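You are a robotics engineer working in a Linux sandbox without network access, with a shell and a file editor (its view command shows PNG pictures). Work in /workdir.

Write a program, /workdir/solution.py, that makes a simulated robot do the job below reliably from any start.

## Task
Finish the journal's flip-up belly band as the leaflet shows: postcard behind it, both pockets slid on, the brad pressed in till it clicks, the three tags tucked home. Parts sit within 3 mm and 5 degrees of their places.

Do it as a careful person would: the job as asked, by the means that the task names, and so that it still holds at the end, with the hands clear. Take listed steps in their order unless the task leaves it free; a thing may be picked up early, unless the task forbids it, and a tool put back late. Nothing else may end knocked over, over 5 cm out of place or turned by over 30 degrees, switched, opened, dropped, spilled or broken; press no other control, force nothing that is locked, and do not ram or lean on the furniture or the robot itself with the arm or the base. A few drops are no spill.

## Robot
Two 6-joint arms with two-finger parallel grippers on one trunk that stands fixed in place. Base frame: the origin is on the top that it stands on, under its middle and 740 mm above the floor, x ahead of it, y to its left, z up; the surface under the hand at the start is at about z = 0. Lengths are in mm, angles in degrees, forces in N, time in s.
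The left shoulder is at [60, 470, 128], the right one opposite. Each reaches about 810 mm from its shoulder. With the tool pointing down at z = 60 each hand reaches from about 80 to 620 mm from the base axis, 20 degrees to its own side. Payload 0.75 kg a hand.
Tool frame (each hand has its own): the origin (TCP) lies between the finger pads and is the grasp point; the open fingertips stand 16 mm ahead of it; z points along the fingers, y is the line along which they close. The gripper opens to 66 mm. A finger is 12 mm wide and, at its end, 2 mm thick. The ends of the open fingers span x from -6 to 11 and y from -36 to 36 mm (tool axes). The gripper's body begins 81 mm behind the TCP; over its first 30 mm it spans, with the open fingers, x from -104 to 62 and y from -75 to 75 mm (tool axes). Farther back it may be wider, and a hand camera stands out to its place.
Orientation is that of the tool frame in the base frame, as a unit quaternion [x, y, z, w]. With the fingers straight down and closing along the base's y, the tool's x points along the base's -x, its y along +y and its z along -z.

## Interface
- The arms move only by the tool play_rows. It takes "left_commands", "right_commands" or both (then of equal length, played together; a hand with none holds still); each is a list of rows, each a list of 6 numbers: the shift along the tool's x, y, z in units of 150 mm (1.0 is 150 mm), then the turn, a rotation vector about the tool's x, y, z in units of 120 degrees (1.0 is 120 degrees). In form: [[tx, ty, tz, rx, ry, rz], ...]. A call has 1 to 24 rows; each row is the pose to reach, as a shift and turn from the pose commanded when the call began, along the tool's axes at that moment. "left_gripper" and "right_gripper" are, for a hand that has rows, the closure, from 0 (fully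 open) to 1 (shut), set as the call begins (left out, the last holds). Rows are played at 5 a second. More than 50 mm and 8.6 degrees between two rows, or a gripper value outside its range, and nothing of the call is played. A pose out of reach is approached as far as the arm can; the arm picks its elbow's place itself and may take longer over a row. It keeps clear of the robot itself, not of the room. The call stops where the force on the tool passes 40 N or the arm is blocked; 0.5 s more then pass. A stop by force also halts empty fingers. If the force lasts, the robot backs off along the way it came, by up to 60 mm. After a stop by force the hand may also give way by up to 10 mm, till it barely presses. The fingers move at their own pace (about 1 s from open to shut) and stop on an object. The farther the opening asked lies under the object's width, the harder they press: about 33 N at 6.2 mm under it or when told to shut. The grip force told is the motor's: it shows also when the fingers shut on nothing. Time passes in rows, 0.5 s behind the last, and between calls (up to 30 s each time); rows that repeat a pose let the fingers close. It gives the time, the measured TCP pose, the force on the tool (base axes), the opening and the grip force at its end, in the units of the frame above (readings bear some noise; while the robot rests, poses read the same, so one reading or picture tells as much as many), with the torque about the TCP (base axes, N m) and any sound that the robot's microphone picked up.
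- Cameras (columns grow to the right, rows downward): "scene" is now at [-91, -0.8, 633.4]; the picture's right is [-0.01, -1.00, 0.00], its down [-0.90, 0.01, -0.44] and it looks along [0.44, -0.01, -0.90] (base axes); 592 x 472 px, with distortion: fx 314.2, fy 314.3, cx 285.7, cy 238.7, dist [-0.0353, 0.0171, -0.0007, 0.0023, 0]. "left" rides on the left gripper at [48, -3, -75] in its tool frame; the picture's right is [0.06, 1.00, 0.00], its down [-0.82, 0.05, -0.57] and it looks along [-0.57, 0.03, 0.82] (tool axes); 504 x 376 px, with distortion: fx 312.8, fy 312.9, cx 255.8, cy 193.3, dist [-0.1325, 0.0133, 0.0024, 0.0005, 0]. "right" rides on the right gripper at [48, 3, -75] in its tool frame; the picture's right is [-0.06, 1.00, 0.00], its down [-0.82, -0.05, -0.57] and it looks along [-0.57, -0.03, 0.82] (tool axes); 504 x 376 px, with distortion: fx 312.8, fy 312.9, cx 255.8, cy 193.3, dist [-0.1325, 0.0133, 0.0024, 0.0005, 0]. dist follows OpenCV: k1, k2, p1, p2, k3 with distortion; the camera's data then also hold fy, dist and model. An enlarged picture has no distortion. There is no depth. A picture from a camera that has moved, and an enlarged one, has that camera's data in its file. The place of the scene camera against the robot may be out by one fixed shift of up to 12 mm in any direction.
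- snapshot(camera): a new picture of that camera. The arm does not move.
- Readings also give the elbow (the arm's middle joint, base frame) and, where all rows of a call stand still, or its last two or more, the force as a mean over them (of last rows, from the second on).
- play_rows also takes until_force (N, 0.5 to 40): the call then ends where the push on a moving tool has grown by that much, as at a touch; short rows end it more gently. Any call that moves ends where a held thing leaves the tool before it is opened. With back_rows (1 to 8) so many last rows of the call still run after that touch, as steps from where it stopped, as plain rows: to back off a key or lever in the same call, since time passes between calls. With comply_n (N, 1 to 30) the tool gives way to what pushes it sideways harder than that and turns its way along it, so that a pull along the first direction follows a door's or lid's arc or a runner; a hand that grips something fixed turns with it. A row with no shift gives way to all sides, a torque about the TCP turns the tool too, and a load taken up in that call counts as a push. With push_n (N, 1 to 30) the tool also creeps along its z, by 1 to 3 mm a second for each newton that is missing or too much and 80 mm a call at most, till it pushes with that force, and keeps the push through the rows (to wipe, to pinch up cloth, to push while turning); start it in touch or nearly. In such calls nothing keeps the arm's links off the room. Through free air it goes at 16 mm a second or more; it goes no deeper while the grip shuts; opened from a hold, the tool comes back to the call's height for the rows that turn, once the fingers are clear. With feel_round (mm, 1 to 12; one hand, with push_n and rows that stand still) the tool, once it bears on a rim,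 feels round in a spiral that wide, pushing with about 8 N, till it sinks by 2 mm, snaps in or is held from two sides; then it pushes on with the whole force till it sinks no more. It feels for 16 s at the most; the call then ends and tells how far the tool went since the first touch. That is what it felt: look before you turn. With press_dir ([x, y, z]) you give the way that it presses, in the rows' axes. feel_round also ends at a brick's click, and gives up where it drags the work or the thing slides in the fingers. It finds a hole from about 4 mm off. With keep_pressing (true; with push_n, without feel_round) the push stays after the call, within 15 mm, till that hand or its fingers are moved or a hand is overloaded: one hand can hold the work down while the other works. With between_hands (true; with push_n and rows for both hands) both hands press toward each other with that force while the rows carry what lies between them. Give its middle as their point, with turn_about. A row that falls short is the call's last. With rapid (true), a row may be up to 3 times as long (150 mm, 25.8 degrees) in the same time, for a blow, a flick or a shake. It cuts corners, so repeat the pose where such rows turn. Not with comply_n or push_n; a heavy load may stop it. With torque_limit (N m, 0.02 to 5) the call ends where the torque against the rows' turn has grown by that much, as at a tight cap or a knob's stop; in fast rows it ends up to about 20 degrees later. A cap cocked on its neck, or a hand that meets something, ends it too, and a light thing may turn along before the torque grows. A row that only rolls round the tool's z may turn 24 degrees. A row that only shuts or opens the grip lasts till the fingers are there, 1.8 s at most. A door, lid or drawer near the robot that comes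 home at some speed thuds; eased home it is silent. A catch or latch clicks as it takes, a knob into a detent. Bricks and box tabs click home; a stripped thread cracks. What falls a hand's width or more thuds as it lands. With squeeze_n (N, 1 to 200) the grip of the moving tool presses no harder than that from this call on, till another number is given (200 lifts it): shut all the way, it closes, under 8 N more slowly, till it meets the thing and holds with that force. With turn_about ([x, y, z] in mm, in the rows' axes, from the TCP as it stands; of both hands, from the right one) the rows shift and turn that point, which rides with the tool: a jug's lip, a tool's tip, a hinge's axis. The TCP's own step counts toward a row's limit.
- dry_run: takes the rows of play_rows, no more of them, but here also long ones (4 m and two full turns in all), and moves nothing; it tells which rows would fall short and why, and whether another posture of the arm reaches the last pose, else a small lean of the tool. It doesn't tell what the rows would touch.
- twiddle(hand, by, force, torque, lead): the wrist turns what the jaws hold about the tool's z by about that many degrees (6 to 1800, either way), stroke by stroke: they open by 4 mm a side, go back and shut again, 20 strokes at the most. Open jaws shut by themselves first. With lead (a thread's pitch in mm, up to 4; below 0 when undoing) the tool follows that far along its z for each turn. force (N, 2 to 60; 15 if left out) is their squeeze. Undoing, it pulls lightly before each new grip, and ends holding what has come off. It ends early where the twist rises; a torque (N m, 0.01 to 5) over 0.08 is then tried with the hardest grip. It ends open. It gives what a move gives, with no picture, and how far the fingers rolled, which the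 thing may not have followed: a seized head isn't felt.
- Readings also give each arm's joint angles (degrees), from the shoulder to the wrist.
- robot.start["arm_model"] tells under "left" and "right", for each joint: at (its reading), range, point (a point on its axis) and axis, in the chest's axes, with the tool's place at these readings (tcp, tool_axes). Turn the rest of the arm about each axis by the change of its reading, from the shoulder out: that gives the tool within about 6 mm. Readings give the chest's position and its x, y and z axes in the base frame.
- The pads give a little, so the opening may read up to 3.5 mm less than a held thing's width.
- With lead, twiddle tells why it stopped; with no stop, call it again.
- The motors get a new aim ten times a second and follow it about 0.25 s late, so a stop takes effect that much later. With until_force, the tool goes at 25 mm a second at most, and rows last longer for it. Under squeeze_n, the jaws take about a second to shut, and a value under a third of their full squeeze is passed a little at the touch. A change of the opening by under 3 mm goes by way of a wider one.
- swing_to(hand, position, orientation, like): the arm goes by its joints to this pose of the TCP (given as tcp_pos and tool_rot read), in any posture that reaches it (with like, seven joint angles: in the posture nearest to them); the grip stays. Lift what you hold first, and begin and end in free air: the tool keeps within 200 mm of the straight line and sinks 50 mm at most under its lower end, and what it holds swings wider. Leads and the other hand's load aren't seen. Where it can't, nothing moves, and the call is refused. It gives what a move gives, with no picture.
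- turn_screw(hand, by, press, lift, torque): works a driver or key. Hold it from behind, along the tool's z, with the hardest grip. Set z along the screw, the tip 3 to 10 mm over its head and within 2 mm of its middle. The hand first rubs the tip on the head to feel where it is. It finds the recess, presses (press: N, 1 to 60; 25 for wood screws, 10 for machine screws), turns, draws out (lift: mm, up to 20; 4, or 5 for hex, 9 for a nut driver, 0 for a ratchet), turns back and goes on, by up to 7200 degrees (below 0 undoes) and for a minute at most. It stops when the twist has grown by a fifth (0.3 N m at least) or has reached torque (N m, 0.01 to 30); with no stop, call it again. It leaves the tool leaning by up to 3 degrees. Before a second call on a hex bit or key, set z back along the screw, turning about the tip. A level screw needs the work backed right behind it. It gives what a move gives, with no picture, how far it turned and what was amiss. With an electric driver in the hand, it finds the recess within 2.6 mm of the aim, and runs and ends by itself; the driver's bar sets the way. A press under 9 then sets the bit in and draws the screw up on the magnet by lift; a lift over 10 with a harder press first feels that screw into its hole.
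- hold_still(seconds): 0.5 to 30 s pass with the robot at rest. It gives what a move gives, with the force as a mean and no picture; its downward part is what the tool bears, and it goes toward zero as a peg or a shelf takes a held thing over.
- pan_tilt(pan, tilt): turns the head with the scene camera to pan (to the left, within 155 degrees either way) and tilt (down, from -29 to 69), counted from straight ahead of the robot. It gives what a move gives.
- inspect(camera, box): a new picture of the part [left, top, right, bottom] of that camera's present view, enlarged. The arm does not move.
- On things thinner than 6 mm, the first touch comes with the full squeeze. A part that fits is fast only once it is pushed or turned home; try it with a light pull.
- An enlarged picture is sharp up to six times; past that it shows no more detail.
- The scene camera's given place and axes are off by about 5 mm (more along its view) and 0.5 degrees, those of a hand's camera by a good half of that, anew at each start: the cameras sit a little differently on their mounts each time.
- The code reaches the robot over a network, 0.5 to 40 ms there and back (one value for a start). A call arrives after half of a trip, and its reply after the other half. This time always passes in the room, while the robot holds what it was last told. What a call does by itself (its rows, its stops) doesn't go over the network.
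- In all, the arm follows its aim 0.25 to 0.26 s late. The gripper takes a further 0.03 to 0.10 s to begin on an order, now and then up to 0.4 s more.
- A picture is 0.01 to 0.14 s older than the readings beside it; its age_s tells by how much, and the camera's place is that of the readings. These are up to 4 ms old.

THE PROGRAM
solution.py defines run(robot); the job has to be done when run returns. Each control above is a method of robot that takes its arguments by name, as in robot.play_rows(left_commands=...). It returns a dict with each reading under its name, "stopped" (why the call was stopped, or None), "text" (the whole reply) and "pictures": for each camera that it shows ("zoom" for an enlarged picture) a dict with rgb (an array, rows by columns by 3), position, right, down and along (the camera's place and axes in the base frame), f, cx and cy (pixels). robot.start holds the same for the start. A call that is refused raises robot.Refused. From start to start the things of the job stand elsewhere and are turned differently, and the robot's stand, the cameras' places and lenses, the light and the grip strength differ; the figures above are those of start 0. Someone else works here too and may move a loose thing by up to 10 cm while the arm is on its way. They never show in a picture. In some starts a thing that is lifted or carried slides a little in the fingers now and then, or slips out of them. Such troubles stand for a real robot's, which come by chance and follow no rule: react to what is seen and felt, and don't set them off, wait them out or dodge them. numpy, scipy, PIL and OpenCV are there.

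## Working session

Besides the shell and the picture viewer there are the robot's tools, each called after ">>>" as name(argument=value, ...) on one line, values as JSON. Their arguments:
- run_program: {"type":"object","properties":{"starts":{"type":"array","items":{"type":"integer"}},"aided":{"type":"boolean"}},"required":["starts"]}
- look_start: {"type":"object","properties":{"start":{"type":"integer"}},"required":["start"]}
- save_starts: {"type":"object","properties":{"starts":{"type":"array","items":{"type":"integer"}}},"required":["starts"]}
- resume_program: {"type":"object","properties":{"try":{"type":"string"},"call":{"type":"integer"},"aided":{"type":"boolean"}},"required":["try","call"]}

Start 0 reads:
time: 0.0
left_tcp_pos: [346.3, 75.1, 241.0]
left_tool_rot: [0.001, 1.0, 0.005, -0.003]
left_ft_force: [-0.1, -0.3, 0.3]
left_torque: [0.0, 0.0, 0.0]
left_grip_width: 65.9
left_grip_force: 0.0
left_joint angles: [54.1, 30.2, 0.0, 43.7, 0.0, 106.9, 53.9]
left_elbow: [180.7, 307.8, 358.4]
right_tcp_pos: [303.9, -287.6, 338.6]
right_tool_rot: [-0.002, 1.0, -0.003, -0.003]
right_ft_force: [0.4, 0.3, -1.0]
right_torque: [-0.02, 0.0, -0.05]
right_grip_width: 66.0
right_grip_force: 0.1
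right_joint angles: [36.8, -6.4, 0.0, 75.9, 0.1, 111.1, 36.6]
right_elbow: [80.9, -455.3, 431.2]
chest position: [-0.1, 0.0, 128.1]
chest axes: [[1.0, 0.0, 0.0], [0.0, 1.0, 0.0], [0.0, 0.0, 1.0]]
head pan, tilt: [-0.7, 63.8]
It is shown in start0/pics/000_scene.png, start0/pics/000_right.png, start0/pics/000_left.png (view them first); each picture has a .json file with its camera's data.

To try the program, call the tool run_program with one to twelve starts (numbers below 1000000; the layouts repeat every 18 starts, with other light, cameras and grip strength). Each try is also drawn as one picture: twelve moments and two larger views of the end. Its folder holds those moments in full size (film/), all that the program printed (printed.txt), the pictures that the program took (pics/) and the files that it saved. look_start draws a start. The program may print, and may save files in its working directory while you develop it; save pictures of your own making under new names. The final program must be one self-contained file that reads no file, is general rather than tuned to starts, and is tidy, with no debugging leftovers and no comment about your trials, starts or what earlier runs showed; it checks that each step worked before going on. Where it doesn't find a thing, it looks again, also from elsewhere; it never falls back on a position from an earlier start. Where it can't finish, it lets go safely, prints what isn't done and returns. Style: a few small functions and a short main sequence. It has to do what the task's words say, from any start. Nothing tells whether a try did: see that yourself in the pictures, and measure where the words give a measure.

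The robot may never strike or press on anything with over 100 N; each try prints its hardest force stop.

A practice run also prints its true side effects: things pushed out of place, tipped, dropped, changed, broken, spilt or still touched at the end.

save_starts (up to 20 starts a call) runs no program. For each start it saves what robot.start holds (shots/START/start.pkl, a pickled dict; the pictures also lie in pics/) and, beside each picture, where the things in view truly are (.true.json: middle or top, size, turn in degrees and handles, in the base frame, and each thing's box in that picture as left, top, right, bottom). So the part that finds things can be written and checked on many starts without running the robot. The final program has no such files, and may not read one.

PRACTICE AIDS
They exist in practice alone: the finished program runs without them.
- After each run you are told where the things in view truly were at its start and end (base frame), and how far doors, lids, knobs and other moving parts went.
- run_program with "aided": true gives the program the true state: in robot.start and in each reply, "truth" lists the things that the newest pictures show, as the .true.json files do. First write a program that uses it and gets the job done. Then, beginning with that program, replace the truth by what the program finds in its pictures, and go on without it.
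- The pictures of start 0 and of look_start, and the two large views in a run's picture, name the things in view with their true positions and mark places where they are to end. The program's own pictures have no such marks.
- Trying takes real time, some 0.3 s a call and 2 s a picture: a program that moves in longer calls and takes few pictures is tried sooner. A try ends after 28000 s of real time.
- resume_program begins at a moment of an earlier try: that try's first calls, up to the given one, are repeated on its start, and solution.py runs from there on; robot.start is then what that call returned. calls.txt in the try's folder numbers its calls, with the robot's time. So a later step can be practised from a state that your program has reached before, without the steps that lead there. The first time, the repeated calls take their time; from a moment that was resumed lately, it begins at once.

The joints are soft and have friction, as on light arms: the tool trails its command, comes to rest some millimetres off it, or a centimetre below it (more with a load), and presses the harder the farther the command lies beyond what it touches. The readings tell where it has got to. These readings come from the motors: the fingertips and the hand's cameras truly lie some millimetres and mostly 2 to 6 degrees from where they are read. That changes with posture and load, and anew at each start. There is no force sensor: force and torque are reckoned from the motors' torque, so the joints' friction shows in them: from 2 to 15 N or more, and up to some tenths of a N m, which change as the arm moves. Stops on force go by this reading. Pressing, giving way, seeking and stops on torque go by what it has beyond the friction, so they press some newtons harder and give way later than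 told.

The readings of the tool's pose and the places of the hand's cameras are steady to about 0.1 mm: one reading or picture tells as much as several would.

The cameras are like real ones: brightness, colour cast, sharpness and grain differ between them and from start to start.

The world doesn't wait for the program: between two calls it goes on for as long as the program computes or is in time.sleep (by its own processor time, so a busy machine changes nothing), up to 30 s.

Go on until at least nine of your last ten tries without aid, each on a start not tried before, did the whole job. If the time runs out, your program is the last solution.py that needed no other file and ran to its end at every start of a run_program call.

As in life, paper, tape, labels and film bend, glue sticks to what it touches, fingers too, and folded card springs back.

```bash
cd /workdir; ls -laR . | head -50; cat start0/pics/*.json; nproc; free -g
```

```text
.:
total 16
drwxr-xr-x  4 agent agent 4096 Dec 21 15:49 .
drwxr-xr-x 22 root  root  4096 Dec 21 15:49 ..
drwxr-xr-x  2 agent agent 4096 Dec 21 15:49 pics
drwxr-xr-x  3 agent agent 4096 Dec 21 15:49 start0

./pics:
total 8
drwxr-xr-x 2 agent agent 4096 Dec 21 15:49 .
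drwxr-xr-x 4 agent agent 4096 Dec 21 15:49 ..

./start0:
total 12
drwxr-xr-x 3 agent agent 4096 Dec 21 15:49 .
drwxr-xr-x 4 agent agent 4096 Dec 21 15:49 ..
drwxr-xr-x 2 agent agent 4096 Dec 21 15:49 pics

./start0/pics:
total 828
drwxr-xr-x 2 agent agent   4096 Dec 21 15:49 .
drwxr-xr-x 3 agent agent   4096 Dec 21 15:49 ..
-rw-r--r-- 1 agent agent    272 Jan  1  1970 000_left.json
-rw-r--r-- 1 agent agent 239811 Jan  1  1970 000_left.png
-rw-r--r-- 1 agent agent    275 Jan  1  1970 000_right.json
-rw-r--r-- 1 agent agent 226602 Jan  1  1970 000_right.png
-rw-r--r-- 1 agent agent    274 Jan  1  1970 000_scene.json
-rw-r--r-- 1 agent agent 353084 Jan  1  1970 000_scene.png
{"position": [299.9, 71.4, 316.9], "right": [-0.0583, 0.9983, 0.0116], "down": [0.8207, 0.0414, 0.5697], "along": [0.5683, 0.0427, -0.8218], "f": 312.8, "cx": 255.8, "cy": 193.3, "fy": 312.9, "dist": [-0.1325, 0.0133, 0.0024, 0.0005, 0], "model": "radial", "age_s": 0.031}{"position": [257.6, -283.7, 413.3], "right": [0.0563, 0.9984, -0.0054], "down": [0.8211, -0.0432, 0.5692], "along": [0.568, -0.0365, -0.8221], "f": 312.8, "cx": 255.8, "cy": 193.3, "fy": 312.9, "dist": [-0.1325, 0.0133, 0.0024, 0.0005, 0], "model": "radial", "age_s": 0.038}{"position": [-91.0, -0.8, 633.4], "right": [-0.0117, -0.9999, 0.0], "down": [-0.8973, 0.0105, -0.4413], "along": [0.4413, -0.0052, -0.8973], "f": 314.2, "cx": 285.7, "cy": 238.7, "fy": 314.3, "dist": [-0.0353, 0.0171, -0.0007, 0.0023, 0], "model": "radial", "age_s": 0.045}2
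               total        used        free      shared  buff/cache   available
Mem:               3           0           3           0           0           3
Swap:              0           0           0
```

View /workdir/start0/pics/000_scene.png

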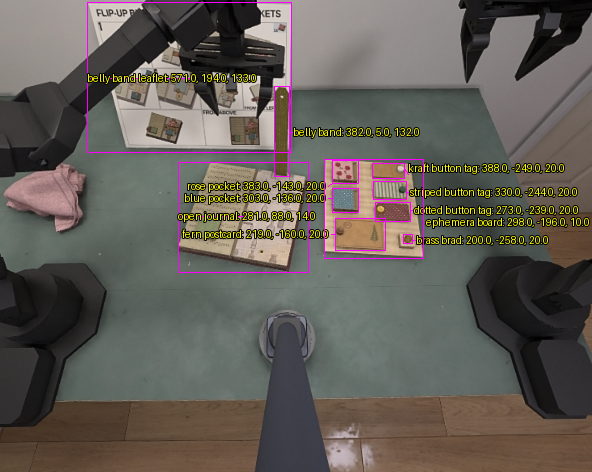

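View /workdir/start0/pics/000_left.png

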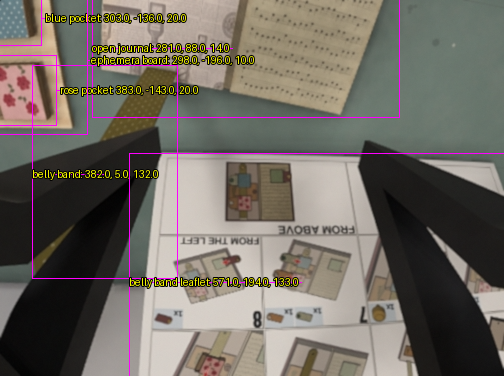

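View /workdir/start0/pics/000_right.png

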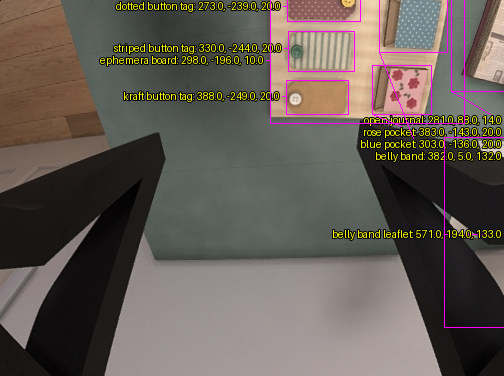

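>>> save_starts(starts=[0,1,2,3,4,5,6,7,8,9,10,11,12,13,14,15,16,17])

```text
shots/0: start.pkl, pics/000_scene.true.json, pics/000_right.true.json, pics/000_left.true.json
shots/1: start.pkl, pics/000_scene.true.json, pics/000_right.true.json, pics/000_left.true.json
shots/2: start.pkl, pics/000_scene.true.json, pics/000_right.true.json, pics/000_left.true.json
shots/3: start.pkl, pics/000_scene.true.json, pics/000_right.true.json, pics/000_left.true.json
shots/4: start.pkl, pics/000_scene.true.json, pics/000_right.true.json, pics/000_left.true.json
shots/5: start.pkl, pics/000_scene.true.json, pics/000_right.true.json, pics/000_left.true.json
shots/6: start.pkl, pics/000_scene.true.json, pics/000_right.true.json, pics/000_left.true.json
shots/7: start.pkl, pics/000_scene.true.json, pics/000_right.true.json, pics/000_left.true.json
shots/8: start.pkl, pics/000_scene.true.json, pics/000_right.true.json, pics/000_left.true.json
shots/9: start.pkl, pics/000_scene.true.json, pics/000_right.true.json, pics/000_left.true.json
shots/10: start.pkl, pics/000_scene.true.json, pics/000_right.true.json, pics/000_left.true.json
shots/11: start.pkl, pics/000_scene.true.json, pics/000_right.true.json, pics/000_left.true.json
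shots/12: start.pkl, pics/000_scene.true.json, pics/000_right.true.json, pics/000_left.true.json
shots/13: start.pkl, pics/000_scene.true.json, pics/000_right.true.json, pics/000_left.true.json
shots/14: start.pkl, pics/000_scene.true.json, pics/000_right.true.json, pics/000_left.true.json
shots/15: start.pkl, pics/000_scene.true.json, pics/000_right.true.json, pics/000_left.true.json
shots/16: start.pkl, pics/000_scene.true.json, pics/000_right.true.json, pics/000_left.true.json
shots/17: start.pkl, pics/000_scene.true.json, pics/000_right.true.json, pics/000_left.true.json
```

```bash
cd /workdir; ls -R shots | head -30; cat shots/0/pics/*scene*.true.json; python3 -c "
import pickle
d=pickle.load(open('shots/0/start.pkl','rb'))
for k,v in d.items():
    if k!='pictures': print(k,v)
"; python3 -c "import cv2,scipy,numpy;print(cv2.__version__,scipy.__version__,numpy.__version__)"; pip list 2>/dev/null
```

```text
shots:
0
1
10
11
12
13
14
15
16
17
2
3
4
5
6
7
8
9

shots/0:
pics
start.pkl

shots/0/pics:
000_left.json
000_left.png
000_left.true.json
000_right.json
000_right.png
{"time_s": 0.0, "things": [{"name": "open journal", "centre": [281.0, 88.0, 14.0], "size": [244.0, 236.0, 28.0], "yaw": -102.0, "tilt": 0, "foot_top_z": [0.0, 28.0], "box": [178, 162, 308, 272]}, {"name": "fern postcard", "centre": [219.0, -160.0, 20.0], "size": [104.0, 70.0, 11.0], "yaw": -95.0, "tilt": 0, "foot_top_z": [15.0, 26.0], "box": [335, 218, 385, 250]}, {"name": "rose pocket", "centre": [383.0, -143.0, 20.0], "size": [58.0, 56.0, 10.0], "yaw": -95.0, "tilt": 0, "foot_top_z": [15.0, 25.0], "box": [332, 160, 358, 183]}, {"name": "blue pocket", "centre": [303.0, -136.0, 20.0], "size": [58.0, 56.0, 10.0], "yaw": -95.0, "tilt": 0, "foot_top_z": [15.0, 25.0], "box": [332, 188, 358, 212]}, {"name":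 "kraft button tag", "centre": [388.0, -249.0, 20.0], "size": [76.0, 43.0, 11.0], "yaw": -95.0, "tilt": 0, "foot_top_z": [15.0, 26.0], "box": [372, 163, 404, 178]}, {"name": "striped button tag", "centre": [330.0, -244.0, 20.0], "size": [76.0, 43.0, 11.0], "yaw": -95.0, "tilt": 0, "foot_top_z": [15.0, 26.0], "box": [373, 181, 406, 199]}, {"name": "dotted button tag", "centre": [273.0, -239.0, 20.0], "size": [76.0, 43.0, 11.0], "yaw": -95.0, "tilt": 0, "foot_top_z": [15.0, 26.0], "box": [375, 202, 410, 221]}, {"name": "brass brad", "centre": [200.0, -258.0, 20.0], "size": [16.0, 16.0, 21.0], "yaw": -95.0, "tilt": 0, "foot_top_z": [10.0, 31.0], "box": [403, 234, 412, 243]}, {"name": "belly band", "centre": [382.0, 5.0, 132.0], "moves": "turns", "axis": [0.21, 0.98, 0.0], "pivot": [370.0, 8.0, 28.0], "now": 97.0, "shut_open": [0.0, 150.0], "box": [274, 86, 289, 176]}, {"name": "belly band leaflet", "centre": [571.0, 194.0, 133.0], "size": [420.0, 193.0, 265.0], "yaw": -93.0, "tilt": 0, "foot_top_z": [0.0, 265.0], "box": [87, 2, 291, 152]}, {"name": "ephemera board", "centre": [298.0, -196.0, 10.0], "size": [210.0, 250.0, 20.0], "yaw": -95.0, "tilt": 0, "foot_top_z": [0.0, 20.0], "box": [324, 159, 423, 258]}]}stopped None
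text time: 0.0
left_tcp_pos: [346.3, 75.1, 241.0]
left_tool_rot: [0.001, 1.0, 0.005, -0.003]
left_ft_force: [-0.1, -0.3, 0.3]
left_torque: [0.0, 0.0, 0.0]
left_grip_width: 65.9
left_grip_force: 0.0
left_joint angles: [54.1, 30.2, 0.0, 43.7, 0.0, 106.9, 53.9]
left_elbow: [180.7, 307.8, 358.4]
right_tcp_pos: [303.9, -287.6, 338.6]
right_tool_rot: [-0.002, 1.0, -0.003, -0.003]
right_ft_force: [0.4, 0.3, -1.0]
right_torque: [-0.02, 0.0, -0.05]
right_grip_width: 66.0
right_grip_force: 0.1
right_joint angles: [36.8, -6.4, 0.0, 75.9, 0.1, 111.1, 36.6]
right_elbow: [80.9, -455.3, 431.2]
chest position: [-0.1, 0.0, 128.1]
chest axes: [[1.0, 0.0, 0.0], [0.0, 1.0, 0.0], [0.0, 0.0, 1.0]]
head pan, tilt: [-0.7, 63.8]
time 0.0
left_tcp_pos [346.3, 75.1, 241.0]
left_tool_rot [0.001, 1.0, 0.005, -0.003]
left_ft_force [-0.1, -0.3, 0.3]
left_torque [0.0, 0.0, 0.0]
left_grip_width 65.9
left_grip_force 0.0
left_joint angles [54.1, 30.2, 0.0, 43.7, 0.0, 106.9, 53.9]
left_elbow [180.7, 307.8, 358.4]
right_tcp_pos [303.9, -287.6, 338.6]
right_tool_rot [-0.002, 1.0, -0.003, -0.003]
right_ft_force [0.4, 0.3, -1.0]
right_torque [-0.02, 0.0, -0.05]
right_grip_width 66.0
right_grip_force 0.1
right_joint angles [36.8, -6.4, 0.0, 75.9, 0.1, 111.1, 36.6]
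right_elbow [80.9, -455.3, 431.2]
chest position [-0.1, 0.0, 128.1]
chest axes [[1.0, 0.0, 0.0], [0.0, 1.0, 0.0], [0.0, 0.0, 1.0]]
head pan, tilt [-0.7, 63.8]
arm_model {'left': {'at': [54.06, 30.18, 0.0, 43.69, 0.0, 106.93, 53.89], 'range': [[-175.0, 175.0], [-104.0, 70.0], [0.0, 0.0], [2.0, 178.0], [-175.0, 175.0], [-105.0, 126.0], [-175.0, 175.0]], 'point': [[60.0, 470.0, -48.0], [60.0, 470.0, 0.0], [60.0, 470.0, 0.0], [178.7, 306.2, 229.4], [291.5, 150.7, 285.0], [347.9, 72.9, 312.8], [347.0, 74.1, 208.0]], 'axis': [[0.0, 0.0, -1.0], [0.8096, 0.5869, 0.0], [0.0, 0.0, 0.0], [0.8096, 0.5869, 0.0], [-0.5638, 0.7778, -0.2778], [0.8096, 0.5869, 0.0], [0.0082, -0.0113, 0.9999]], 'slides': [False, False, False, False, False, False, False], 'tcp': [346.3, 75.1, 113.0], 'tool_axes': [[-1.0, 0.0022, 0.0074], [0.0023, 0.9999, 0.0112], [-0.0074, 0.0113, -0.9999]]}, 'right': {'at': [36.77, -6.44, 0.0, 75.87, 0.07, 111.14, 36.59], 'range': [[-175.0, 175.0], [-104.0, 70.0], [0.0, 0.0], [2.0, 178.0], [-175.0, 175.0], [-105.0, 126.0], [-175.0, 175.0]], 'point': [[60.0, -470.0, -48.0], [60.0, -470.0, 0.0], [60.0, -470.0, 0.0], [80.4, -454.7, 304.8], [230.4, -342.6, 375.1], [305.4, -286.6, 410.2], [304.5, -287.1, 305.5]], 'axis': [[0.0, 0.0, 1.0], [-0.5986, 0.801, 0.0], [0.0, 0.0, 0.0], [-0.5986, 0.801, 0.0], [0.75, 0.5604, 0.3514], [-0.599, 0.8008, 0.0012], [-0.0086, -0.005, -1.0]], 'slides': [False, False, False, False, False, False, False], 'tcp': [303.8, -287.6, 210.5], 'tool_axes': [[-1.0, -0.0027, 0.0078], [-0.0028, 1.0, -0.005], [-0.0078, -0.005, -1.0]]}}
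4.12.0 1.16.1 2.3.5
```

```bash
cd /workdir; python3 -c "
import json
for s in range(18):
    d=json.load(open(f'shots/{s}/pics/000_scene.true.json'))
    print(s)
    for t in d['things']:
        print('   ',t['name'],t['centre'],t.get('size'),t.get('yaw'),t.get('pivot',''),t.get('axis',''),t.get('now',''), t.get('foot_top_z',''))
"
python3 -c "
from PIL import Image
for k in range(3):
  W=Image.new('RGB',(592*3,472*2))
  for i in range(6):
    W.paste(Image.open(f'shots/{k*6+i}/pics/000_scene.png'),(592*(i%3),472*(i//3)))
  W.save(f'pics/m{k}.png')
"; which gcc g++ cc; python3 -c "import matplotlib"; python3 -c "import mujoco"
```

```text
0
    open journal [281.0, 88.0, 14.0] [244.0, 236.0, 28.0] -102.0    [0.0, 28.0]
    fern postcard [219.0, -160.0, 20.0] [104.0, 70.0, 11.0] -95.0    [15.0, 26.0]
    rose pocket [383.0, -143.0, 20.0] [58.0, 56.0, 10.0] -95.0    [15.0, 25.0]
    blue pocket [303.0, -136.0, 20.0] [58.0, 56.0, 10.0] -95.0    [15.0, 25.0]
    kraft button tag [388.0, -249.0, 20.0] [76.0, 43.0, 11.0] -95.0    [15.0, 26.0]
    striped button tag [330.0, -244.0, 20.0] [76.0, 43.0, 11.0] -95.0    [15.0, 26.0]
    dotted button tag [273.0, -239.0, 20.0] [76.0, 43.0, 11.0] -95.0    [15.0, 26.0]
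    brass brad [200.0, -258.0, 20.0] [16.0, 16.0, 21.0] -95.0    [10.0, 31.0]
    belly band [382.0, 5.0, 132.0] None None [370.0, 8.0, 28.0] [0.21, 0.98, 0.0] 97.0 
    belly band leaflet [571.0, 194.0, 133.0] [420.0, 193.0, 265.0] -93.0    [0.0, 265.0]
    ephemera board [298.0, -196.0, 10.0] [210.0, 250.0, 20.0] -95.0    [0.0, 20.0]
1
    open journal [245.0, 65.0, 14.0] [244.0, 236.0, 28.0] -91.0    [0.0, 28.0]
    fern postcard [168.0, -175.0, 20.0] [104.0, 70.0, 11.0] -90.0    [15.0, 26.0]
    rose pocket [330.0, -145.0, 20.0] [58.0, 56.0, 10.0] -90.0    [15.0, 25.0]
    blue pocket [250.0, -145.0, 20.0] [58.0, 56.0, 10.0] -90.0    [15.0, 25.0]
    kraft button tag [344.0, -250.0, 20.0] [76.0, 43.0, 11.0] -90.0    [15.0, 26.0]
    striped button tag [286.0, -250.0, 20.0] [76.0, 43.0, 11.0] -90.0    [15.0, 26.0]
    dotted button tag [228.0, -250.0, 20.0] [76.0, 43.0, 11.0] -90.0    [15.0, 26.0]
    brass brad [157.0, -275.0, 20.0] [16.0, 16.0, 21.0] -90.0    [10.0, 31.0]
    belly band [361.0, 4.0, 132.0] None None [349.0, 4.0, 28.0] [0.01, 1.0, 0.0] 97.0 
    belly band leaflet [507.0, 172.0, 133.0] [420.0, 193.0, 265.0] -91.0    [0.0, 265.0]
    ephemera board [250.0, -205.0, 10.0] [210.0, 250.0, 20.0] -90.0    [0.0, 20.0]
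2
    open journal [214.0, 77.0, 14.0] [244.0, 236.0, 28.0] -106.0    [0.0, 28.0]
    fern postcard [168.0, -175.0, 20.0] [104.0, 70.0, 11.0] -90.0    [15.0, 26.0]
    rose pocket [330.0, -145.0, 20.0] [58.0, 56.0, 10.0] -90.0    [15.0, 25.0]
    blue pocket [250.0, -145.0, 20.0] [58.0, 56.0, 10.0] -90.0    [15.0, 25.0]
    kraft button tag [344.0, -250.0, 20.0] [76.0, 43.0, 11.0] -90.0    [15.0, 26.0]
    striped button tag [286.0, -250.0, 20.0] [76.0, 43.0, 11.0] -90.0    [15.0, 26.0]
    dotted button tag [228.0, -250.0, 20.0] [76.0, 43.0, 11.0] -90.0    [15.0, 26.0]
    brass brad [157.0, -275.0, 20.0] [16.0, 16.0, 21.0] -90.0    [10.0, 31.0]
    belly band [309.0, -14.0, 132.0] None None [297.0, -10.0, 28.0] [0.28, 0.96, 0.0] 97.0 
    ephemera board [250.0, -205.0, 10.0] [210.0, 250.0, 20.0] -90.0    [0.0, 20.0]
    belly band leaflet [522.0, 237.0, 133.0] [420.0, 193.0, 265.0] -88.0    [0.0, 265.0]
3
    open journal [274.0, 80.0, 14.0] [244.0, 236.0, 28.0] -85.0    [0.0, 28.0]
    fern postcard [219.0, -150.0, 20.0] [104.0, 70.0, 11.0] -90.0    [15.0, 26.0]
    rose pocket [381.0, -120.0, 20.0] [58.0, 56.0, 10.0] -90.0    [15.0, 25.0]
    blue pocket [301.0, -120.0, 20.0] [58.0, 56.0, 10.0] -90.0    [15.0, 25.0]
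    kraft button tag [395.0, -225.0, 20.0] [76.0, 43.0, 11.0] -90.0    [15.0, 26.0]
    striped button tag [337.0, -225.0, 20.0] [76.0, 43.0, 11.0] -90.0    [15.0, 26.0]
    dotted button tag [279.0, -225.0, 20.0] [76.0, 43.0, 11.0] -90.0    [15.0, 26.0]
    brass brad [232.0, -266.0, 19.0] [16.0, 16.0, 21.0] -118.0    [8.0, 29.0]
    belly band [395.0, 30.0, 132.0] None None [382.0, 29.0, 28.0] [-0.09, 1.0, 0.0] 97.0 
    belly band leaflet [554.0, 190.0, 133.0] [420.0, 193.0, 265.0] -90.0    [0.0, 265.0]
    ephemera board [301.0, -180.0, 10.0] [210.0, 250.0, 20.0] -90.0    [0.0, 20.0]
4
    open journal [248.0, 86.0, 14.0] [244.0, 236.0, 28.0] -93.0    [0.0, 28.0]
    fern postcard [175.0, -188.0, 20.0] [104.0, 70.0, 11.0] -85.0    [15.0, 26.0]
    rose pocket [334.0, -145.0, 20.0] [58.0, 56.0, 10.0] -85.0    [15.0, 25.0]
    blue pocket [254.0, -152.0, 20.0] [58.0, 56.0, 10.0] -85.0    [15.0, 25.0]
    kraft button tag [357.0, -248.0, 20.0] [76.0, 43.0, 11.0] -85.0    [15.0, 26.0]
    striped button tag [299.0, -253.0, 20.0] [76.0, 43.0, 11.0] -85.0    [15.0, 26.0]
    dotted button tag [241.0, -258.0, 20.0] [76.0, 43.0, 11.0] -85.0    [15.0, 26.0]
    brass brad [172.0, -289.0, 20.0] [16.0, 16.0, 21.0] -85.0    [10.0, 31.0]
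    belly band [361.0, 19.0, 132.0] None None [348.0, 20.0, 28.0] [0.06, 1.0, 0.0] 97.0 
    belly band leaflet [501.0, 211.0, 133.0] [420.0, 193.0, 265.0] -93.0    [0.0, 265.0]
    ephemera board [259.0, -211.0, 10.0] [210.0, 250.0, 20.0] -85.0    [0.0, 20.0]
5
    open journal [219.0, 80.0, 14.0] [244.0, 236.0, 28.0] -98.0    [0.0, 28.0]
    fern postcard [175.0, -182.0, 20.0] [104.0, 70.0, 11.0] -88.0    [15.0, 26.0]
    rose pocket [336.0, -146.0, 20.0] [58.0, 56.0, 10.0] -88.0    [15.0, 25.0]
    blue pocket [256.0, -149.0, 20.0] [58.0, 56.0, 10.0] -88.0    [15.0, 25.0]
    kraft button tag [353.0, -251.0, 20.0] [76.0, 43.0, 11.0] -88.0    [15.0, 26.0]
    striped button tag [295.0, -253.0, 20.0] [76.0, 43.0, 11.0] -88.0    [15.0, 26.0]
    dotted button tag [237.0, -255.0, 20.0] [76.0, 43.0, 11.0] -88.0    [15.0, 26.0]
    brass brad [167.0, -282.0, 20.0] [16.0, 16.0, 21.0] -88.0    [10.0, 31.0]
    belly band [326.0, 5.0, 132.0] None None [313.0, 6.0, 28.0] [0.14, 0.99, 0.0] 97.0 
    ephemera board [258.0, -209.0, 10.0] [210.0, 250.0, 20.0] -88.0    [0.0, 20.0]
    belly band leaflet [502.0, 242.0, 133.0] [420.0, 193.0, 265.0] -88.0    [0.0, 265.0]
6
    open journal [245.0, 72.0, 14.0] [244.0, 236.0, 28.0] -99.0    [0.0, 28.0]
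    fern postcard [168.0, -175.0, 20.0] [104.0, 70.0, 11.0] -90.0    [15.0, 26.0]
    rose pocket [330.0, -145.0, 20.0] [58.0, 56.0, 10.0] -90.0    [15.0, 25.0]
    blue pocket [250.0, -145.0, 20.0] [58.0, 56.0, 10.0] -90.0    [15.0, 25.0]
    kraft button tag [344.0, -250.0, 20.0] [76.0, 43.0, 11.0] -90.0    [15.0, 26.0]
    striped button tag [286.0, -250.0, 20.0] [76.0, 43.0, 11.0] -90.0    [15.0, 26.0]
    dotted button tag [228.0, -250.0, 20.0] [76.0, 43.0, 11.0] -90.0    [15.0, 26.0]
    brass brad [157.0, -275.0, 20.0] [16.0, 16.0, 21.0] -90.0    [10.0, 31.0]
    belly band [350.0, -6.0, 132.0] None None [338.0, -4.0, 28.0] [0.16, 0.99, 0.0] 97.0 
    ephemera board [250.0, -205.0, 10.0] [210.0, 250.0, 20.0] -90.0    [0.0, 20.0]
    belly band leaflet [498.0, 220.0, 133.0] [420.0, 193.0, 265.0] -91.0    [0.0, 265.0]
7
    open journal [223.0, 71.0, 14.0] [244.0, 236.0, 28.0] -95.0    [0.0, 28.0]
    fern postcard [168.0, -175.0, 20.0] [104.0, 70.0, 11.0] -90.0    [15.0, 26.0]
    rose pocket [330.0, -145.0, 20.0] [58.0, 56.0, 10.0] -90.0    [15.0, 25.0]
    blue pocket [250.0, -145.0, 20.0] [58.0, 56.0, 10.0] -90.0    [15.0, 25.0]
    kraft button tag [344.0, -250.0, 20.0] [76.0, 43.0, 11.0] -90.0    [15.0, 26.0]
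    striped button tag [286.0, -250.0, 20.0] [76.0, 43.0, 11.0] -90.0    [15.0, 26.0]
    dotted button tag [228.0, -250.0, 20.0] [76.0, 43.0, 11.0] -90.0    [15.0, 26.0]
    brass brad [142.0, -238.0, 19.0] [16.0, 16.0, 21.0] 175.0    [5.0, 33.0]
    belly band [335.0, 1.0, 132.0] None None [322.0, 2.0, 28.0] [0.09, 1.0, 0.0] 97.0 
    ephemera board [250.0, -205.0, 10.0] [210.0, 250.0, 20.0] -90.0    [0.0, 20.0]
    belly band leaflet [504.0, 215.0, 133.0] [420.0, 193.0, 265.0] -90.0    [0.0, 265.0]
8
    open journal [247.0, 94.0, 14.0] [244.0, 236.0, 28.0] -61.0    [0.0, 28.0]
    fern postcard [181.0, -182.0, 20.0] [104.0, 70.0, 11.0] -88.0    [15.0, 26.0]
    rose pocket [341.0, -146.0, 20.0] [58.0, 56.0, 10.0] -88.0    [15.0, 25.0]
    blue pocket [261.0, -149.0, 20.0] [58.0, 56.0, 10.0] -88.0    [15.0, 25.0]
    kraft button tag [359.0, -251.0, 20.0] [76.0, 43.0, 11.0] -88.0    [15.0, 26.0]
    striped button tag [301.0, -253.0, 20.0] [76.0, 43.0, 11.0] -88.0    [15.0, 26.0]
    dotted button tag [243.0, -255.0, 20.0] [76.0, 43.0, 11.0] -88.0    [15.0, 26.0]
    brass brad [173.0, -282.0, 20.0] [16.0, 16.0, 21.0] -88.0    [10.0, 31.0]
    belly band [378.0, 98.0, 132.0] None None [367.0, 92.0, 28.0] [-0.48, 0.88, 0.0] 97.0 
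    ephemera board [264.0, -209.0, 10.0] [210.0, 250.0, 20.0] -88.0    [0.0, 20.0]
    belly band leaflet [525.0, 260.0, 133.0] [420.0, 193.0, 265.0] -90.0    [0.0, 265.0]
9
    open journal [237.0, 58.0, 14.0] [244.0, 236.0, 28.0] -97.0    [0.0, 28.0]
    fern postcard [168.0, -175.0, 20.0] [104.0, 70.0, 11.0] -90.0    [15.0, 26.0]
    rose pocket [330.0, -145.0, 20.0] [58.0, 56.0, 10.0] -90.0    [15.0, 25.0]
    blue pocket [250.0, -145.0, 20.0] [58.0, 56.0, 10.0] -90.0    [15.0, 25.0]
    kraft button tag [344.0, -250.0, 20.0] [76.0, 43.0, 11.0] -90.0    [15.0, 26.0]
    striped button tag [286.0, -250.0, 20.0] [76.0, 43.0, 11.0] -90.0    [15.0, 26.0]
    dotted button tag [228.0, -250.0, 20.0] [76.0, 43.0, 11.0] -90.0    [15.0, 26.0]
    brass brad [139.0, -260.0, 20.0] [16.0, 16.0, 21.0] 69.0    [8.0, 31.0]
    belly band [345.0, -15.0, 132.0] None None [333.0, -14.0, 28.0] [0.12, 0.99, 0.0] 97.0 
    belly band leaflet [519.0, 190.0, 133.0] [420.0, 193.0, 265.0] -86.0    [0.0, 265.0]
    ephemera board [250.0, -205.0, 10.0] [210.0, 250.0, 20.0] -90.0    [0.0, 20.0]
10
    open journal [217.0, 77.0, 14.0] [244.0, 236.0, 28.0] -98.0    [0.0, 28.0]
    fern postcard [168.0, -175.0, 20.0] [104.0, 70.0, 11.0] -90.0    [15.0, 26.0]
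    rose pocket [330.0, -145.0, 20.0] [58.0, 56.0, 10.0] -90.0    [15.0, 25.0]
    blue pocket [250.0, -145.0, 20.0] [58.0, 56.0, 10.0] -90.0    [15.0, 25.0]
    kraft button tag [344.0, -250.0, 20.0] [76.0, 43.0, 11.0] -90.0    [15.0, 26.0]
    striped button tag [286.0, -250.0, 20.0] [76.0, 43.0, 11.0] -90.0    [15.0, 26.0]
    dotted button tag [228.0, -250.0, 20.0] [76.0, 43.0, 11.0] -90.0    [15.0, 26.0]
    brass brad [182.0, -258.0, 19.0] [16.0, 16.0, 21.0] 65.0    [8.0, 29.0]
    belly band [324.0, 2.0, 132.0] None None [311.0, 3.0, 28.0] [0.14, 0.99, 0.0] 97.0 
    belly band leaflet [500.0, 240.0, 133.0] [420.0, 193.0, 265.0] -82.0    [0.0, 265.0]
    ephemera board [250.0, -205.0, 10.0] [210.0, 250.0, 20.0] -90.0    [0.0, 20.0]
11
    open journal [234.0, 56.0, 14.0] [244.0, 236.0, 28.0] -85.0    [0.0, 28.0]
    fern postcard [181.0, -174.0, 20.0] [104.0, 70.0, 11.0] -92.0    [15.0, 26.0]
    rose pocket [344.0, -149.0, 20.0] [58.0, 56.0, 10.0] -92.0    [15.0, 25.0]
    blue pocket [264.0, -146.0, 20.0] [58.0, 56.0, 10.0] -92.0    [15.0, 25.0]
    kraft button tag [355.0, -254.0, 20.0] [76.0, 43.0, 11.0] -92.0    [15.0, 26.0]
    striped button tag [297.0, -253.0, 20.0] [76.0, 43.0, 11.0] -92.0    [15.0, 26.0]
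    dotted button tag [239.0, -251.0, 20.0] [76.0, 43.0, 11.0] -92.0    [15.0, 26.0]
    brass brad [167.0, -273.0, 20.0] [16.0, 16.0, 21.0] -92.0    [10.0, 31.0]
    belly band [355.0, 6.0, 132.0] None None [343.0, 5.0, 28.0] [-0.09, 1.0, 0.0] 97.0 
    ephemera board [262.0, -206.0, 10.0] [210.0, 250.0, 20.0] -92.0    [0.0, 20.0]
    belly band leaflet [519.0, 227.0, 133.0] [420.0, 193.0, 265.0] -92.0    [0.0, 265.0]
12
    open journal [284.0, 76.0, 14.0] [244.0, 236.0, 28.0] -93.0    [0.0, 28.0]
    fern postcard [231.0, -145.0, 20.0] [104.0, 70.0, 11.0] -94.0    [15.0, 26.0]
    rose pocket [395.0, -127.0, 20.0] [58.0, 56.0, 10.0] -94.0    [15.0, 25.0]
    blue pocket [315.0, -122.0, 20.0] [58.0, 56.0, 10.0] -94.0    [15.0, 25.0]
    kraft button tag [401.0, -233.0, 20.0] [76.0, 43.0, 11.0] -94.0    [15.0, 26.0]
    striped button tag [344.0, -229.0, 20.0] [76.0, 43.0, 11.0] -94.0    [15.0, 26.0]
    dotted button tag [286.0, -225.0, 20.0] [76.0, 43.0, 11.0] -94.0    [15.0, 26.0]
    brass brad [213.0, -244.0, 20.0] [16.0, 16.0, 21.0] -94.0    [10.0, 31.0]
    belly band [397.0, 10.0, 132.0] None None [384.0, 11.0, 28.0] [0.06, 1.0, 0.0] 97.0 
    ephemera board [311.0, -181.0, 10.0] [210.0, 250.0, 20.0] -94.0    [0.0, 20.0]
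    belly band leaflet [537.0, 211.0, 133.0] [420.0, 193.0, 265.0] -85.0    [0.0, 265.0]
13
    open journal [221.0, 95.0, 14.0] [244.0, 236.0, 28.0] -82.0    [0.0, 28.0]
    fern postcard [169.0, -157.0, 20.0] [104.0, 70.0, 11.0] -95.0    [15.0, 26.0]
    rose pocket [333.0, -140.0, 20.0] [58.0, 56.0, 10.0] -95.0    [15.0, 25.0]
    blue pocket [253.0, -133.0, 20.0] [58.0, 56.0, 10.0] -95.0    [15.0, 25.0]
    kraft button tag [338.0, -246.0, 20.0] [76.0, 43.0, 11.0] -95.0    [15.0, 26.0]
    striped button tag [281.0, -241.0, 20.0] [76.0, 43.0, 11.0] -95.0    [15.0, 26.0]
    dotted button tag [223.0, -236.0, 20.0] [76.0, 43.0, 11.0] -95.0    [15.0, 26.0]
    brass brad [150.0, -255.0, 20.0] [16.0, 16.0, 21.0] -95.0    [10.0, 31.0]
    belly band [345.0, 50.0, 132.0] None None [332.0, 49.0, 28.0] [-0.13, 0.99, 0.0] 97.0 
    belly band leaflet [514.0, 176.0, 133.0] [420.0, 193.0, 265.0] -94.0    [0.0, 265.0]
    ephemera board [248.0, -193.0, 10.0] [210.0, 250.0, 20.0] -95.0    [0.0, 20.0]
14
    open journal [219.0, 95.0, 14.0] [244.0, 236.0, 28.0] -102.0    [0.0, 28.0]
    fern postcard [182.0, -162.0, 20.0] [104.0, 70.0, 11.0] -90.0    [15.0, 26.0]
    rose pocket [344.0, -132.0, 20.0] [58.0, 56.0, 10.0] -90.0    [15.0, 25.0]
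    blue pocket [264.0, -132.0, 20.0] [58.0, 56.0, 10.0] -90.0    [15.0, 25.0]
    kraft button tag [358.0, -237.0, 20.0] [76.0, 43.0, 11.0] -90.0    [15.0, 26.0]
    striped button tag [300.0, -237.0, 20.0] [76.0, 43.0, 11.0] -90.0    [15.0, 26.0]
    dotted button tag [242.0, -237.0, 20.0] [76.0, 43.0, 11.0] -90.0    [15.0, 26.0]
    brass brad [163.0, -238.0, 19.0] [16.0, 16.0, 21.0] -17.0    [8.0, 29.0]
    belly band [320.0, 12.0, 132.0] None None [308.0, 15.0, 28.0] [0.21, 0.98, 0.0] 97.0 
    ephemera board [264.0, -192.0, 10.0] [210.0, 250.0, 20.0] -90.0    [0.0, 20.0]
    belly band leaflet [503.0, 237.0, 133.0] [420.0, 193.0, 265.0] -92.0    [0.0, 265.0]
15
    open journal [277.0, 91.0, 14.0] [244.0, 236.0, 28.0] -78.0    [0.0, 28.0]
    fern postcard [240.0, -165.0, 20.0] [104.0, 70.0, 11.0] -94.0    [15.0, 26.0]
    rose pocket [404.0, -147.0, 20.0] [58.0, 56.0, 10.0] -94.0    [15.0, 25.0]
    blue pocket [324.0, -141.0, 20.0] [58.0, 56.0, 10.0] -94.0    [15.0, 25.0]
    kraft button tag [410.0, -252.0, 20.0] [76.0, 43.0, 11.0] -94.0    [15.0, 26.0]
    striped button tag [353.0, -248.0, 20.0] [76.0, 43.0, 11.0] -94.0    [15.0, 26.0]
    dotted button tag [295.0, -244.0, 20.0] [76.0, 43.0, 11.0] -94.0    [15.0, 26.0]
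    brass brad [222.0, -264.0, 20.0] [16.0, 16.0, 21.0] -94.0    [10.0, 31.0]
    belly band [403.0, 57.0, 132.0] None None [391.0, 54.0, 28.0] [-0.21, 0.98, 0.0] 97.0 
    belly band leaflet [559.0, 196.0, 133.0] [420.0, 193.0, 265.0] -96.0    [0.0, 265.0]
    ephemera board [320.0, -201.0, 10.0] [210.0, 250.0, 20.0] -94.0    [0.0, 20.0]
16
    open journal [225.0, 76.0, 14.0] [244.0, 236.0, 28.0] -106.0    [0.0, 28.0]
    fern postcard [178.0, -186.0, 20.0] [104.0, 70.0, 11.0] -87.0    [15.0, 26.0]
    rose pocket [338.0, -147.0, 20.0] [58.0, 56.0, 10.0] -87.0    [15.0, 25.0]
    blue pocket [258.0, -151.0, 20.0] [58.0, 56.0, 10.0] -87.0    [15.0, 25.0]
    kraft button tag [358.0, -251.0, 20.0] [76.0, 43.0, 11.0] -87.0    [15.0, 26.0]
    striped button tag [300.0, -254.0, 20.0] [76.0, 43.0, 11.0] -87.0    [15.0, 26.0]
    dotted button tag [244.0, -256.0, 20.0] [76.0, 43.0, 11.0] -84.0    [15.0, 26.0]
    brass brad [220.0, -297.0, 19.0] [16.0, 16.0, 21.0] -138.0    [8.0, 29.0]
    belly band [322.0, -13.0, 132.0] None None [309.0, -10.0, 28.0] [0.27, 0.96, 0.0] 97.0 
    belly band leaflet [514.0, 260.0, 133.0] [420.0, 193.0, 265.0] -87.0    [0.0, 265.0]
    ephemera board [262.0, -211.0, 10.0] [210.0, 250.0, 20.0] -87.0    [0.0, 20.0]
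17
    open journal [273.0, 76.0, 14.0] [244.0, 236.0, 28.0] -84.0    [0.0, 28.0]
    fern postcard [222.0, -164.0, 20.0] [104.0, 70.0, 11.0] -91.0    [15.0, 26.0]
    rose pocket [384.0, -137.0, 20.0] [58.0, 56.0, 10.0] -91.0    [15.0, 25.0]
    blue pocket [304.0, -136.0, 20.0] [58.0, 56.0, 10.0] -91.0    [15.0, 25.0]
    kraft button tag [396.0, -242.0, 20.0] [76.0, 43.0, 11.0] -91.0    [15.0, 26.0]
    striped button tag [338.0, -241.0, 20.0] [76.0, 43.0, 11.0] -91.0    [15.0, 26.0]
    dotted button tag [280.0, -240.0, 20.0] [76.0, 43.0, 11.0] -91.0    [15.0, 26.0]
    brass brad [209.0, -264.0, 20.0] [16.0, 16.0, 21.0] -91.0    [10.0, 31.0]
    belly band [395.0, 28.0, 132.0] None None [382.0, 26.0, 28.0] [-0.1, 1.0, 0.0] 97.0 
    belly band leaflet [574.0, 213.0, 133.0] [420.0, 193.0, 265.0] -90.0    [0.0, 265.0]
    ephemera board [303.0, -196.0, 10.0] [210.0, 250.0, 20.0] -91.0    [0.0, 20.0]which: no gcc in (/usr/local/sbin:/usr/local/bin:/usr/sbin:/usr/bin:/sbin:/bin)
which: no g++ in (/usr/local/sbin:/usr/local/bin:/usr/sbin:/usr/bin:/sbin:/bin)
which: no cc in (/usr/local/sbin:/usr/local/bin:/usr/sbin:/usr/bin:/sbin:/bin)
Traceback (most recent call last):
  File "<string>", line 1, in <module>
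    import matplotlib
ModuleNotFoundError: No module named 'matplotlib'
```

View /workdir/pics/m0.png

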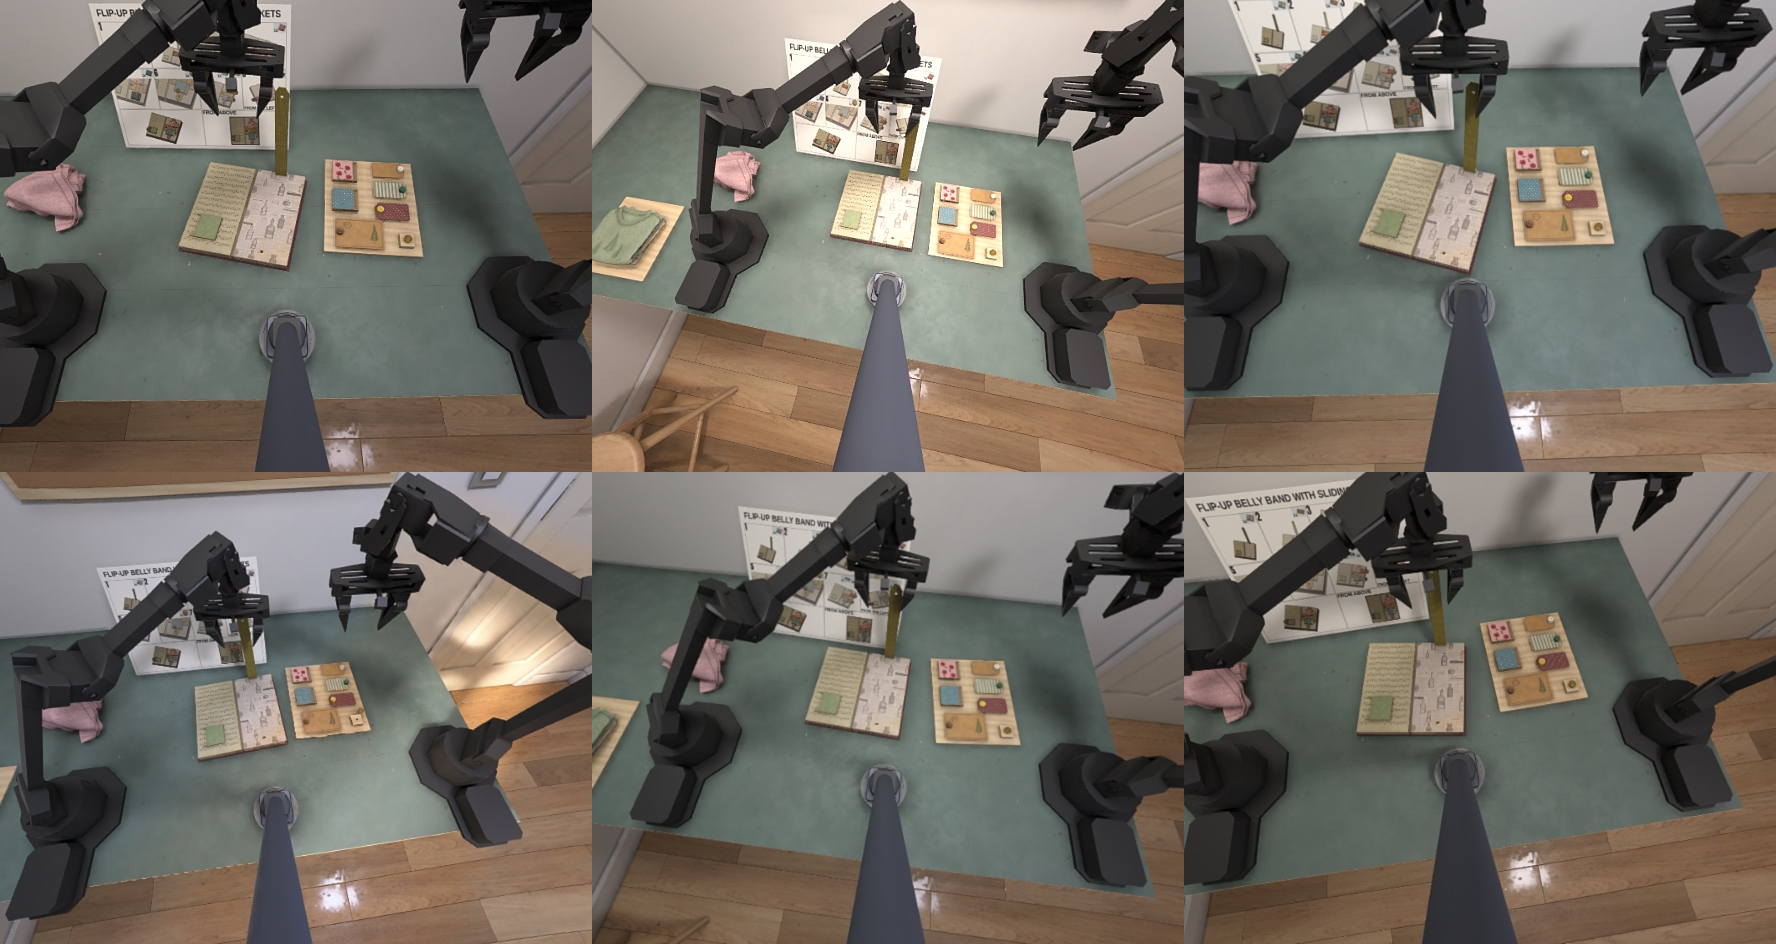

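```bash
cd /workdir; cat > solution.py <<'E'
import numpy as np, cv2
from scipy.spatial.transform import Rotation as Rot
def save(n,r,c='zoom'):
    cv2.imwrite(n+'.png',r['pictures'][c]['rgb'][:,:,::-1])
def run(robot):
    r=robot.play_rows(left_commands=[[0,0,-0.1*i,0,0,0] for i in range(1,4)]+[[0.1*i,0.25*i,-0.3,0,0,0] for i in range(1,10)])
    print(r['text']); print(r.keys(), r['pictures'].keys())
    r=robot.pan_tilt(pan=15,tilt=45)
    print(r['text']); print(r['pictures'].keys())
    r=robot.snapshot(camera='scene'); save('s',r,'scene')
    p=r['pictures']['scene']
    print({k:v for k,v in p.items() if k!='rgb'})
    def proj(P):
        d=np.array(P)-p['position']
        return np.array([p['cx']+p['f']*d@p['right']/(d@p['along']),p['cy']+p['f']*d@p['down']/(d@p['along'])])
    c=proj([540,194,133])
    def z(n,c,w):
        r=robot.inspect(camera='scene',box=[int(c[0]-w),int(c[1]-w*.75),int(c[0]+w),int(c[1]+w*.75)]); save(n,r)
        print(r['text'],r['pictures']['zoom']['rgb'].shape,{k:v for k,v in r['pictures']['zoom'].items() if k!='rgb'})
    z('leaf',c,110)
    for i,d in enumerate([(-50,-35),(50,-35),(-50,35),(50,35)]):
        z(f'leaf{i}',c+d,55)
    z('j',proj([281,88,28]),80)
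    z('b',proj([298,-196,20]),70)
E
```

```text
(no output)
```

>>> run_program(starts=[0], aided=true)

```text
start 0: the program ran to its end; ended at 5 s after 10 calls; force stops 0; side effects: none; picture: runs/002_start0/film.png
truly, at the start (base frame, mm): open journal middle [281.0, 88.0, 14.0], turned -102.0 degrees; fern postcard middle [219.0, -160.0, 20.0], turned -95.0 degrees; rose pocket middle [383.0, -143.0, 20.0], turned -95.0 degrees; blue pocket middle [303.0, -136.0, 20.0], turned -95.0 degrees; kraft button tag middle [388.0, -249.0, 20.0], turned -95.0 degrees; striped button tag middle [330.0, -244.0, 20.0], turned -95.0 degrees; dotted button tag middle [273.0, -239.0, 20.0], turned -95.0 degrees; brass brad middle [200.0, -258.0, 20.0], turned -95.0 degrees; belly band middle [382.0, 5.0, 132.0], turned to 97.0 degrees (shut 0.0, open 150.0); belly band leaflet middle [571.0, 194.0, 133.0], turned -93.0 degrees; ephemera board middle [298.0, -196.0, 10.0], turned -95.0 degrees
truly, at the end (base frame, mm): open journal middle [281.0, 88.0, 14.0], turned -102.0 degrees; fern postcard middle [219.0, -160.0, 20.0], turned -95.0 degrees; rose pocket middle [383.0, -143.0, 20.0], turned -95.0 degrees; blue pocket middle [303.0, -136.0, 20.0], turned -95.0 degrees; kraft button tag middle [388.0, -249.0, 20.0], turned -95.0 degrees; striped button tag middle [330.0, -244.0, 20.0], turned -95.0 degrees; dotted button tag middle [273.0, -239.0, 20.0], turned -95.0 degrees; brass brad middle [200.0, -258.0, 20.0], turned -95.0 degrees; pink toddler t-shirt middle [338.0, 555.0, 23.0]; ephemera board middle [298.0, -196.0, 10.0], turned -95.0 degrees; belly band middle [382.0, 5.0, 132.0], turned to 97.0 degrees (shut 0.0, open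 150.0); folded toddler t-shirt middle [70.0, 760.0, 36.0], turned -89.0 degrees
truly, parts that move: belly band turns from 0 (shut) to 150 (open) degrees: 97 at the start, 97 to 97 on the way, 97 at the end
tion: [-0.1, 0.0, 128.1]
chest axes: [[1.0, 0.0, 0.0], [0.0, 1.0, 0.0], [0.0, 0.0, 1.0]]
head pan, tilt: [14.9, 45.1]
dict_keys([])
{'position': array([-71. ,  23.6, 659.9]), 'right': array([ 0.2566, -0.9665,  0.    ]), 'down': array([-0.685 , -0.1819, -0.7055]), 'along': array([ 0.6818,  0.181 , -0.7088]), 'f': 314.2, 'cx': 285.7, 'cy': 238.7, 'fy': 314.3, 'dist': array([-0.0353,  0.0171, -0.0007,  0.0023,  0.    ]), 'model': 'radial', 'age_s': 0.029}
2.67 times; it has an f, cx and cy of its own (476, 592, 3) {'position': array([-70.9,  23.6, 659.9]), 'right': array([ 0.2567, -0.9665,  0.    ]), 'down': array([-0.685 , -0.1819, -0.7055]), 'along': array([ 0.6819,  0.1811, -0.7087]), 'f': 839.2, 'cx': 307.0, 'cy': 319.4, 'age_s': 0.039}
5.33 times; it has an f, cx and cy of its own (476, 592, 3) {'position': array([-70.9,  23.6, 659.9]), 'right': array([ 0.2567, -0.9665,  0.    ]), 'down': array([-0.6849, -0.1819, -0.7055]), 'along': array([ 0.6819,  0.1811, -0.7087]), 'f': 1674.6, 'cx': 585.1, 'cy': 587.7, 'age_s': 0.046}
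5.36 times; it has an f, cx and cy of its own (476, 592, 3) {'position': array([-70.9,  23.6, 659.9]), 'right': array([ 0.2567, -0.9665,  0.    ]), 'down': array([-0.6849, -0.1819, -0.7055]), 'along': array([ 0.6819,  0.1811, -0.7087]), 'f': 1683.6, 'cx': 47.1, 'cy': 588.7, 'age_s': 0.039}
5.34 times; it has an f, cx and cy of its own (476, 592, 3) {'position': array([-70.9,  23.6, 659.9]), 'right': array([ 0.2567, -0.9665,  0.    ]), 'down': array([-0.6849, -0.1819, -0.7055]), 'along': array([ 0.6819,  0.1811, -0.7087]), 'f': 1678.4, 'cx': 585.1, 'cy': 212.0, 'age_s': 0.033}
5.37 times; it has an f, cx and cy of its own (476, 592, 3) {'position': array([-70.9,  23.6, 659.9]), 'right': array([ 0.2567, -0.9665,  0.    ]), 'down': array([-0.6849, -0.1819, -0.7055]), 'along': array([ 0.6819,  0.1811, -0.7087]), 'f': 1687.4, 'cx': 46.7, 'cy': 211.8, 'age_s': 0.049}
3.67 times; it has an f, cx and cy of its own (476, 592, 3) {'position': array([-70.9,  23.6, 659.9]), 'right': array([ 0.2567, -0.9665,  0.    ]), 'down': array([-0.6849, -0.1819, -0.7055]), 'along': array([ 0.6819,  0.1811, -0.7087]), 'f': 1152.1, 'cx': 251.3, 'cy': -81.2, 'age_s': 0.023}
4.15 times; it has an f, cx and cy of its own (476, 592, 3) {'position': array([-70.9,  23.6, 659.9]), 'right': array([ 0.2567, -0.9665,  0.    ]), 'down': array([-0.6849, -0.1819, -0.7055]), 'along': array([ 0.6819,  0.1811, -0.7087]), 'f': 1305.5, 'cx': -309.3, 'cy': -232.0, 'age_s': 0.026}
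```

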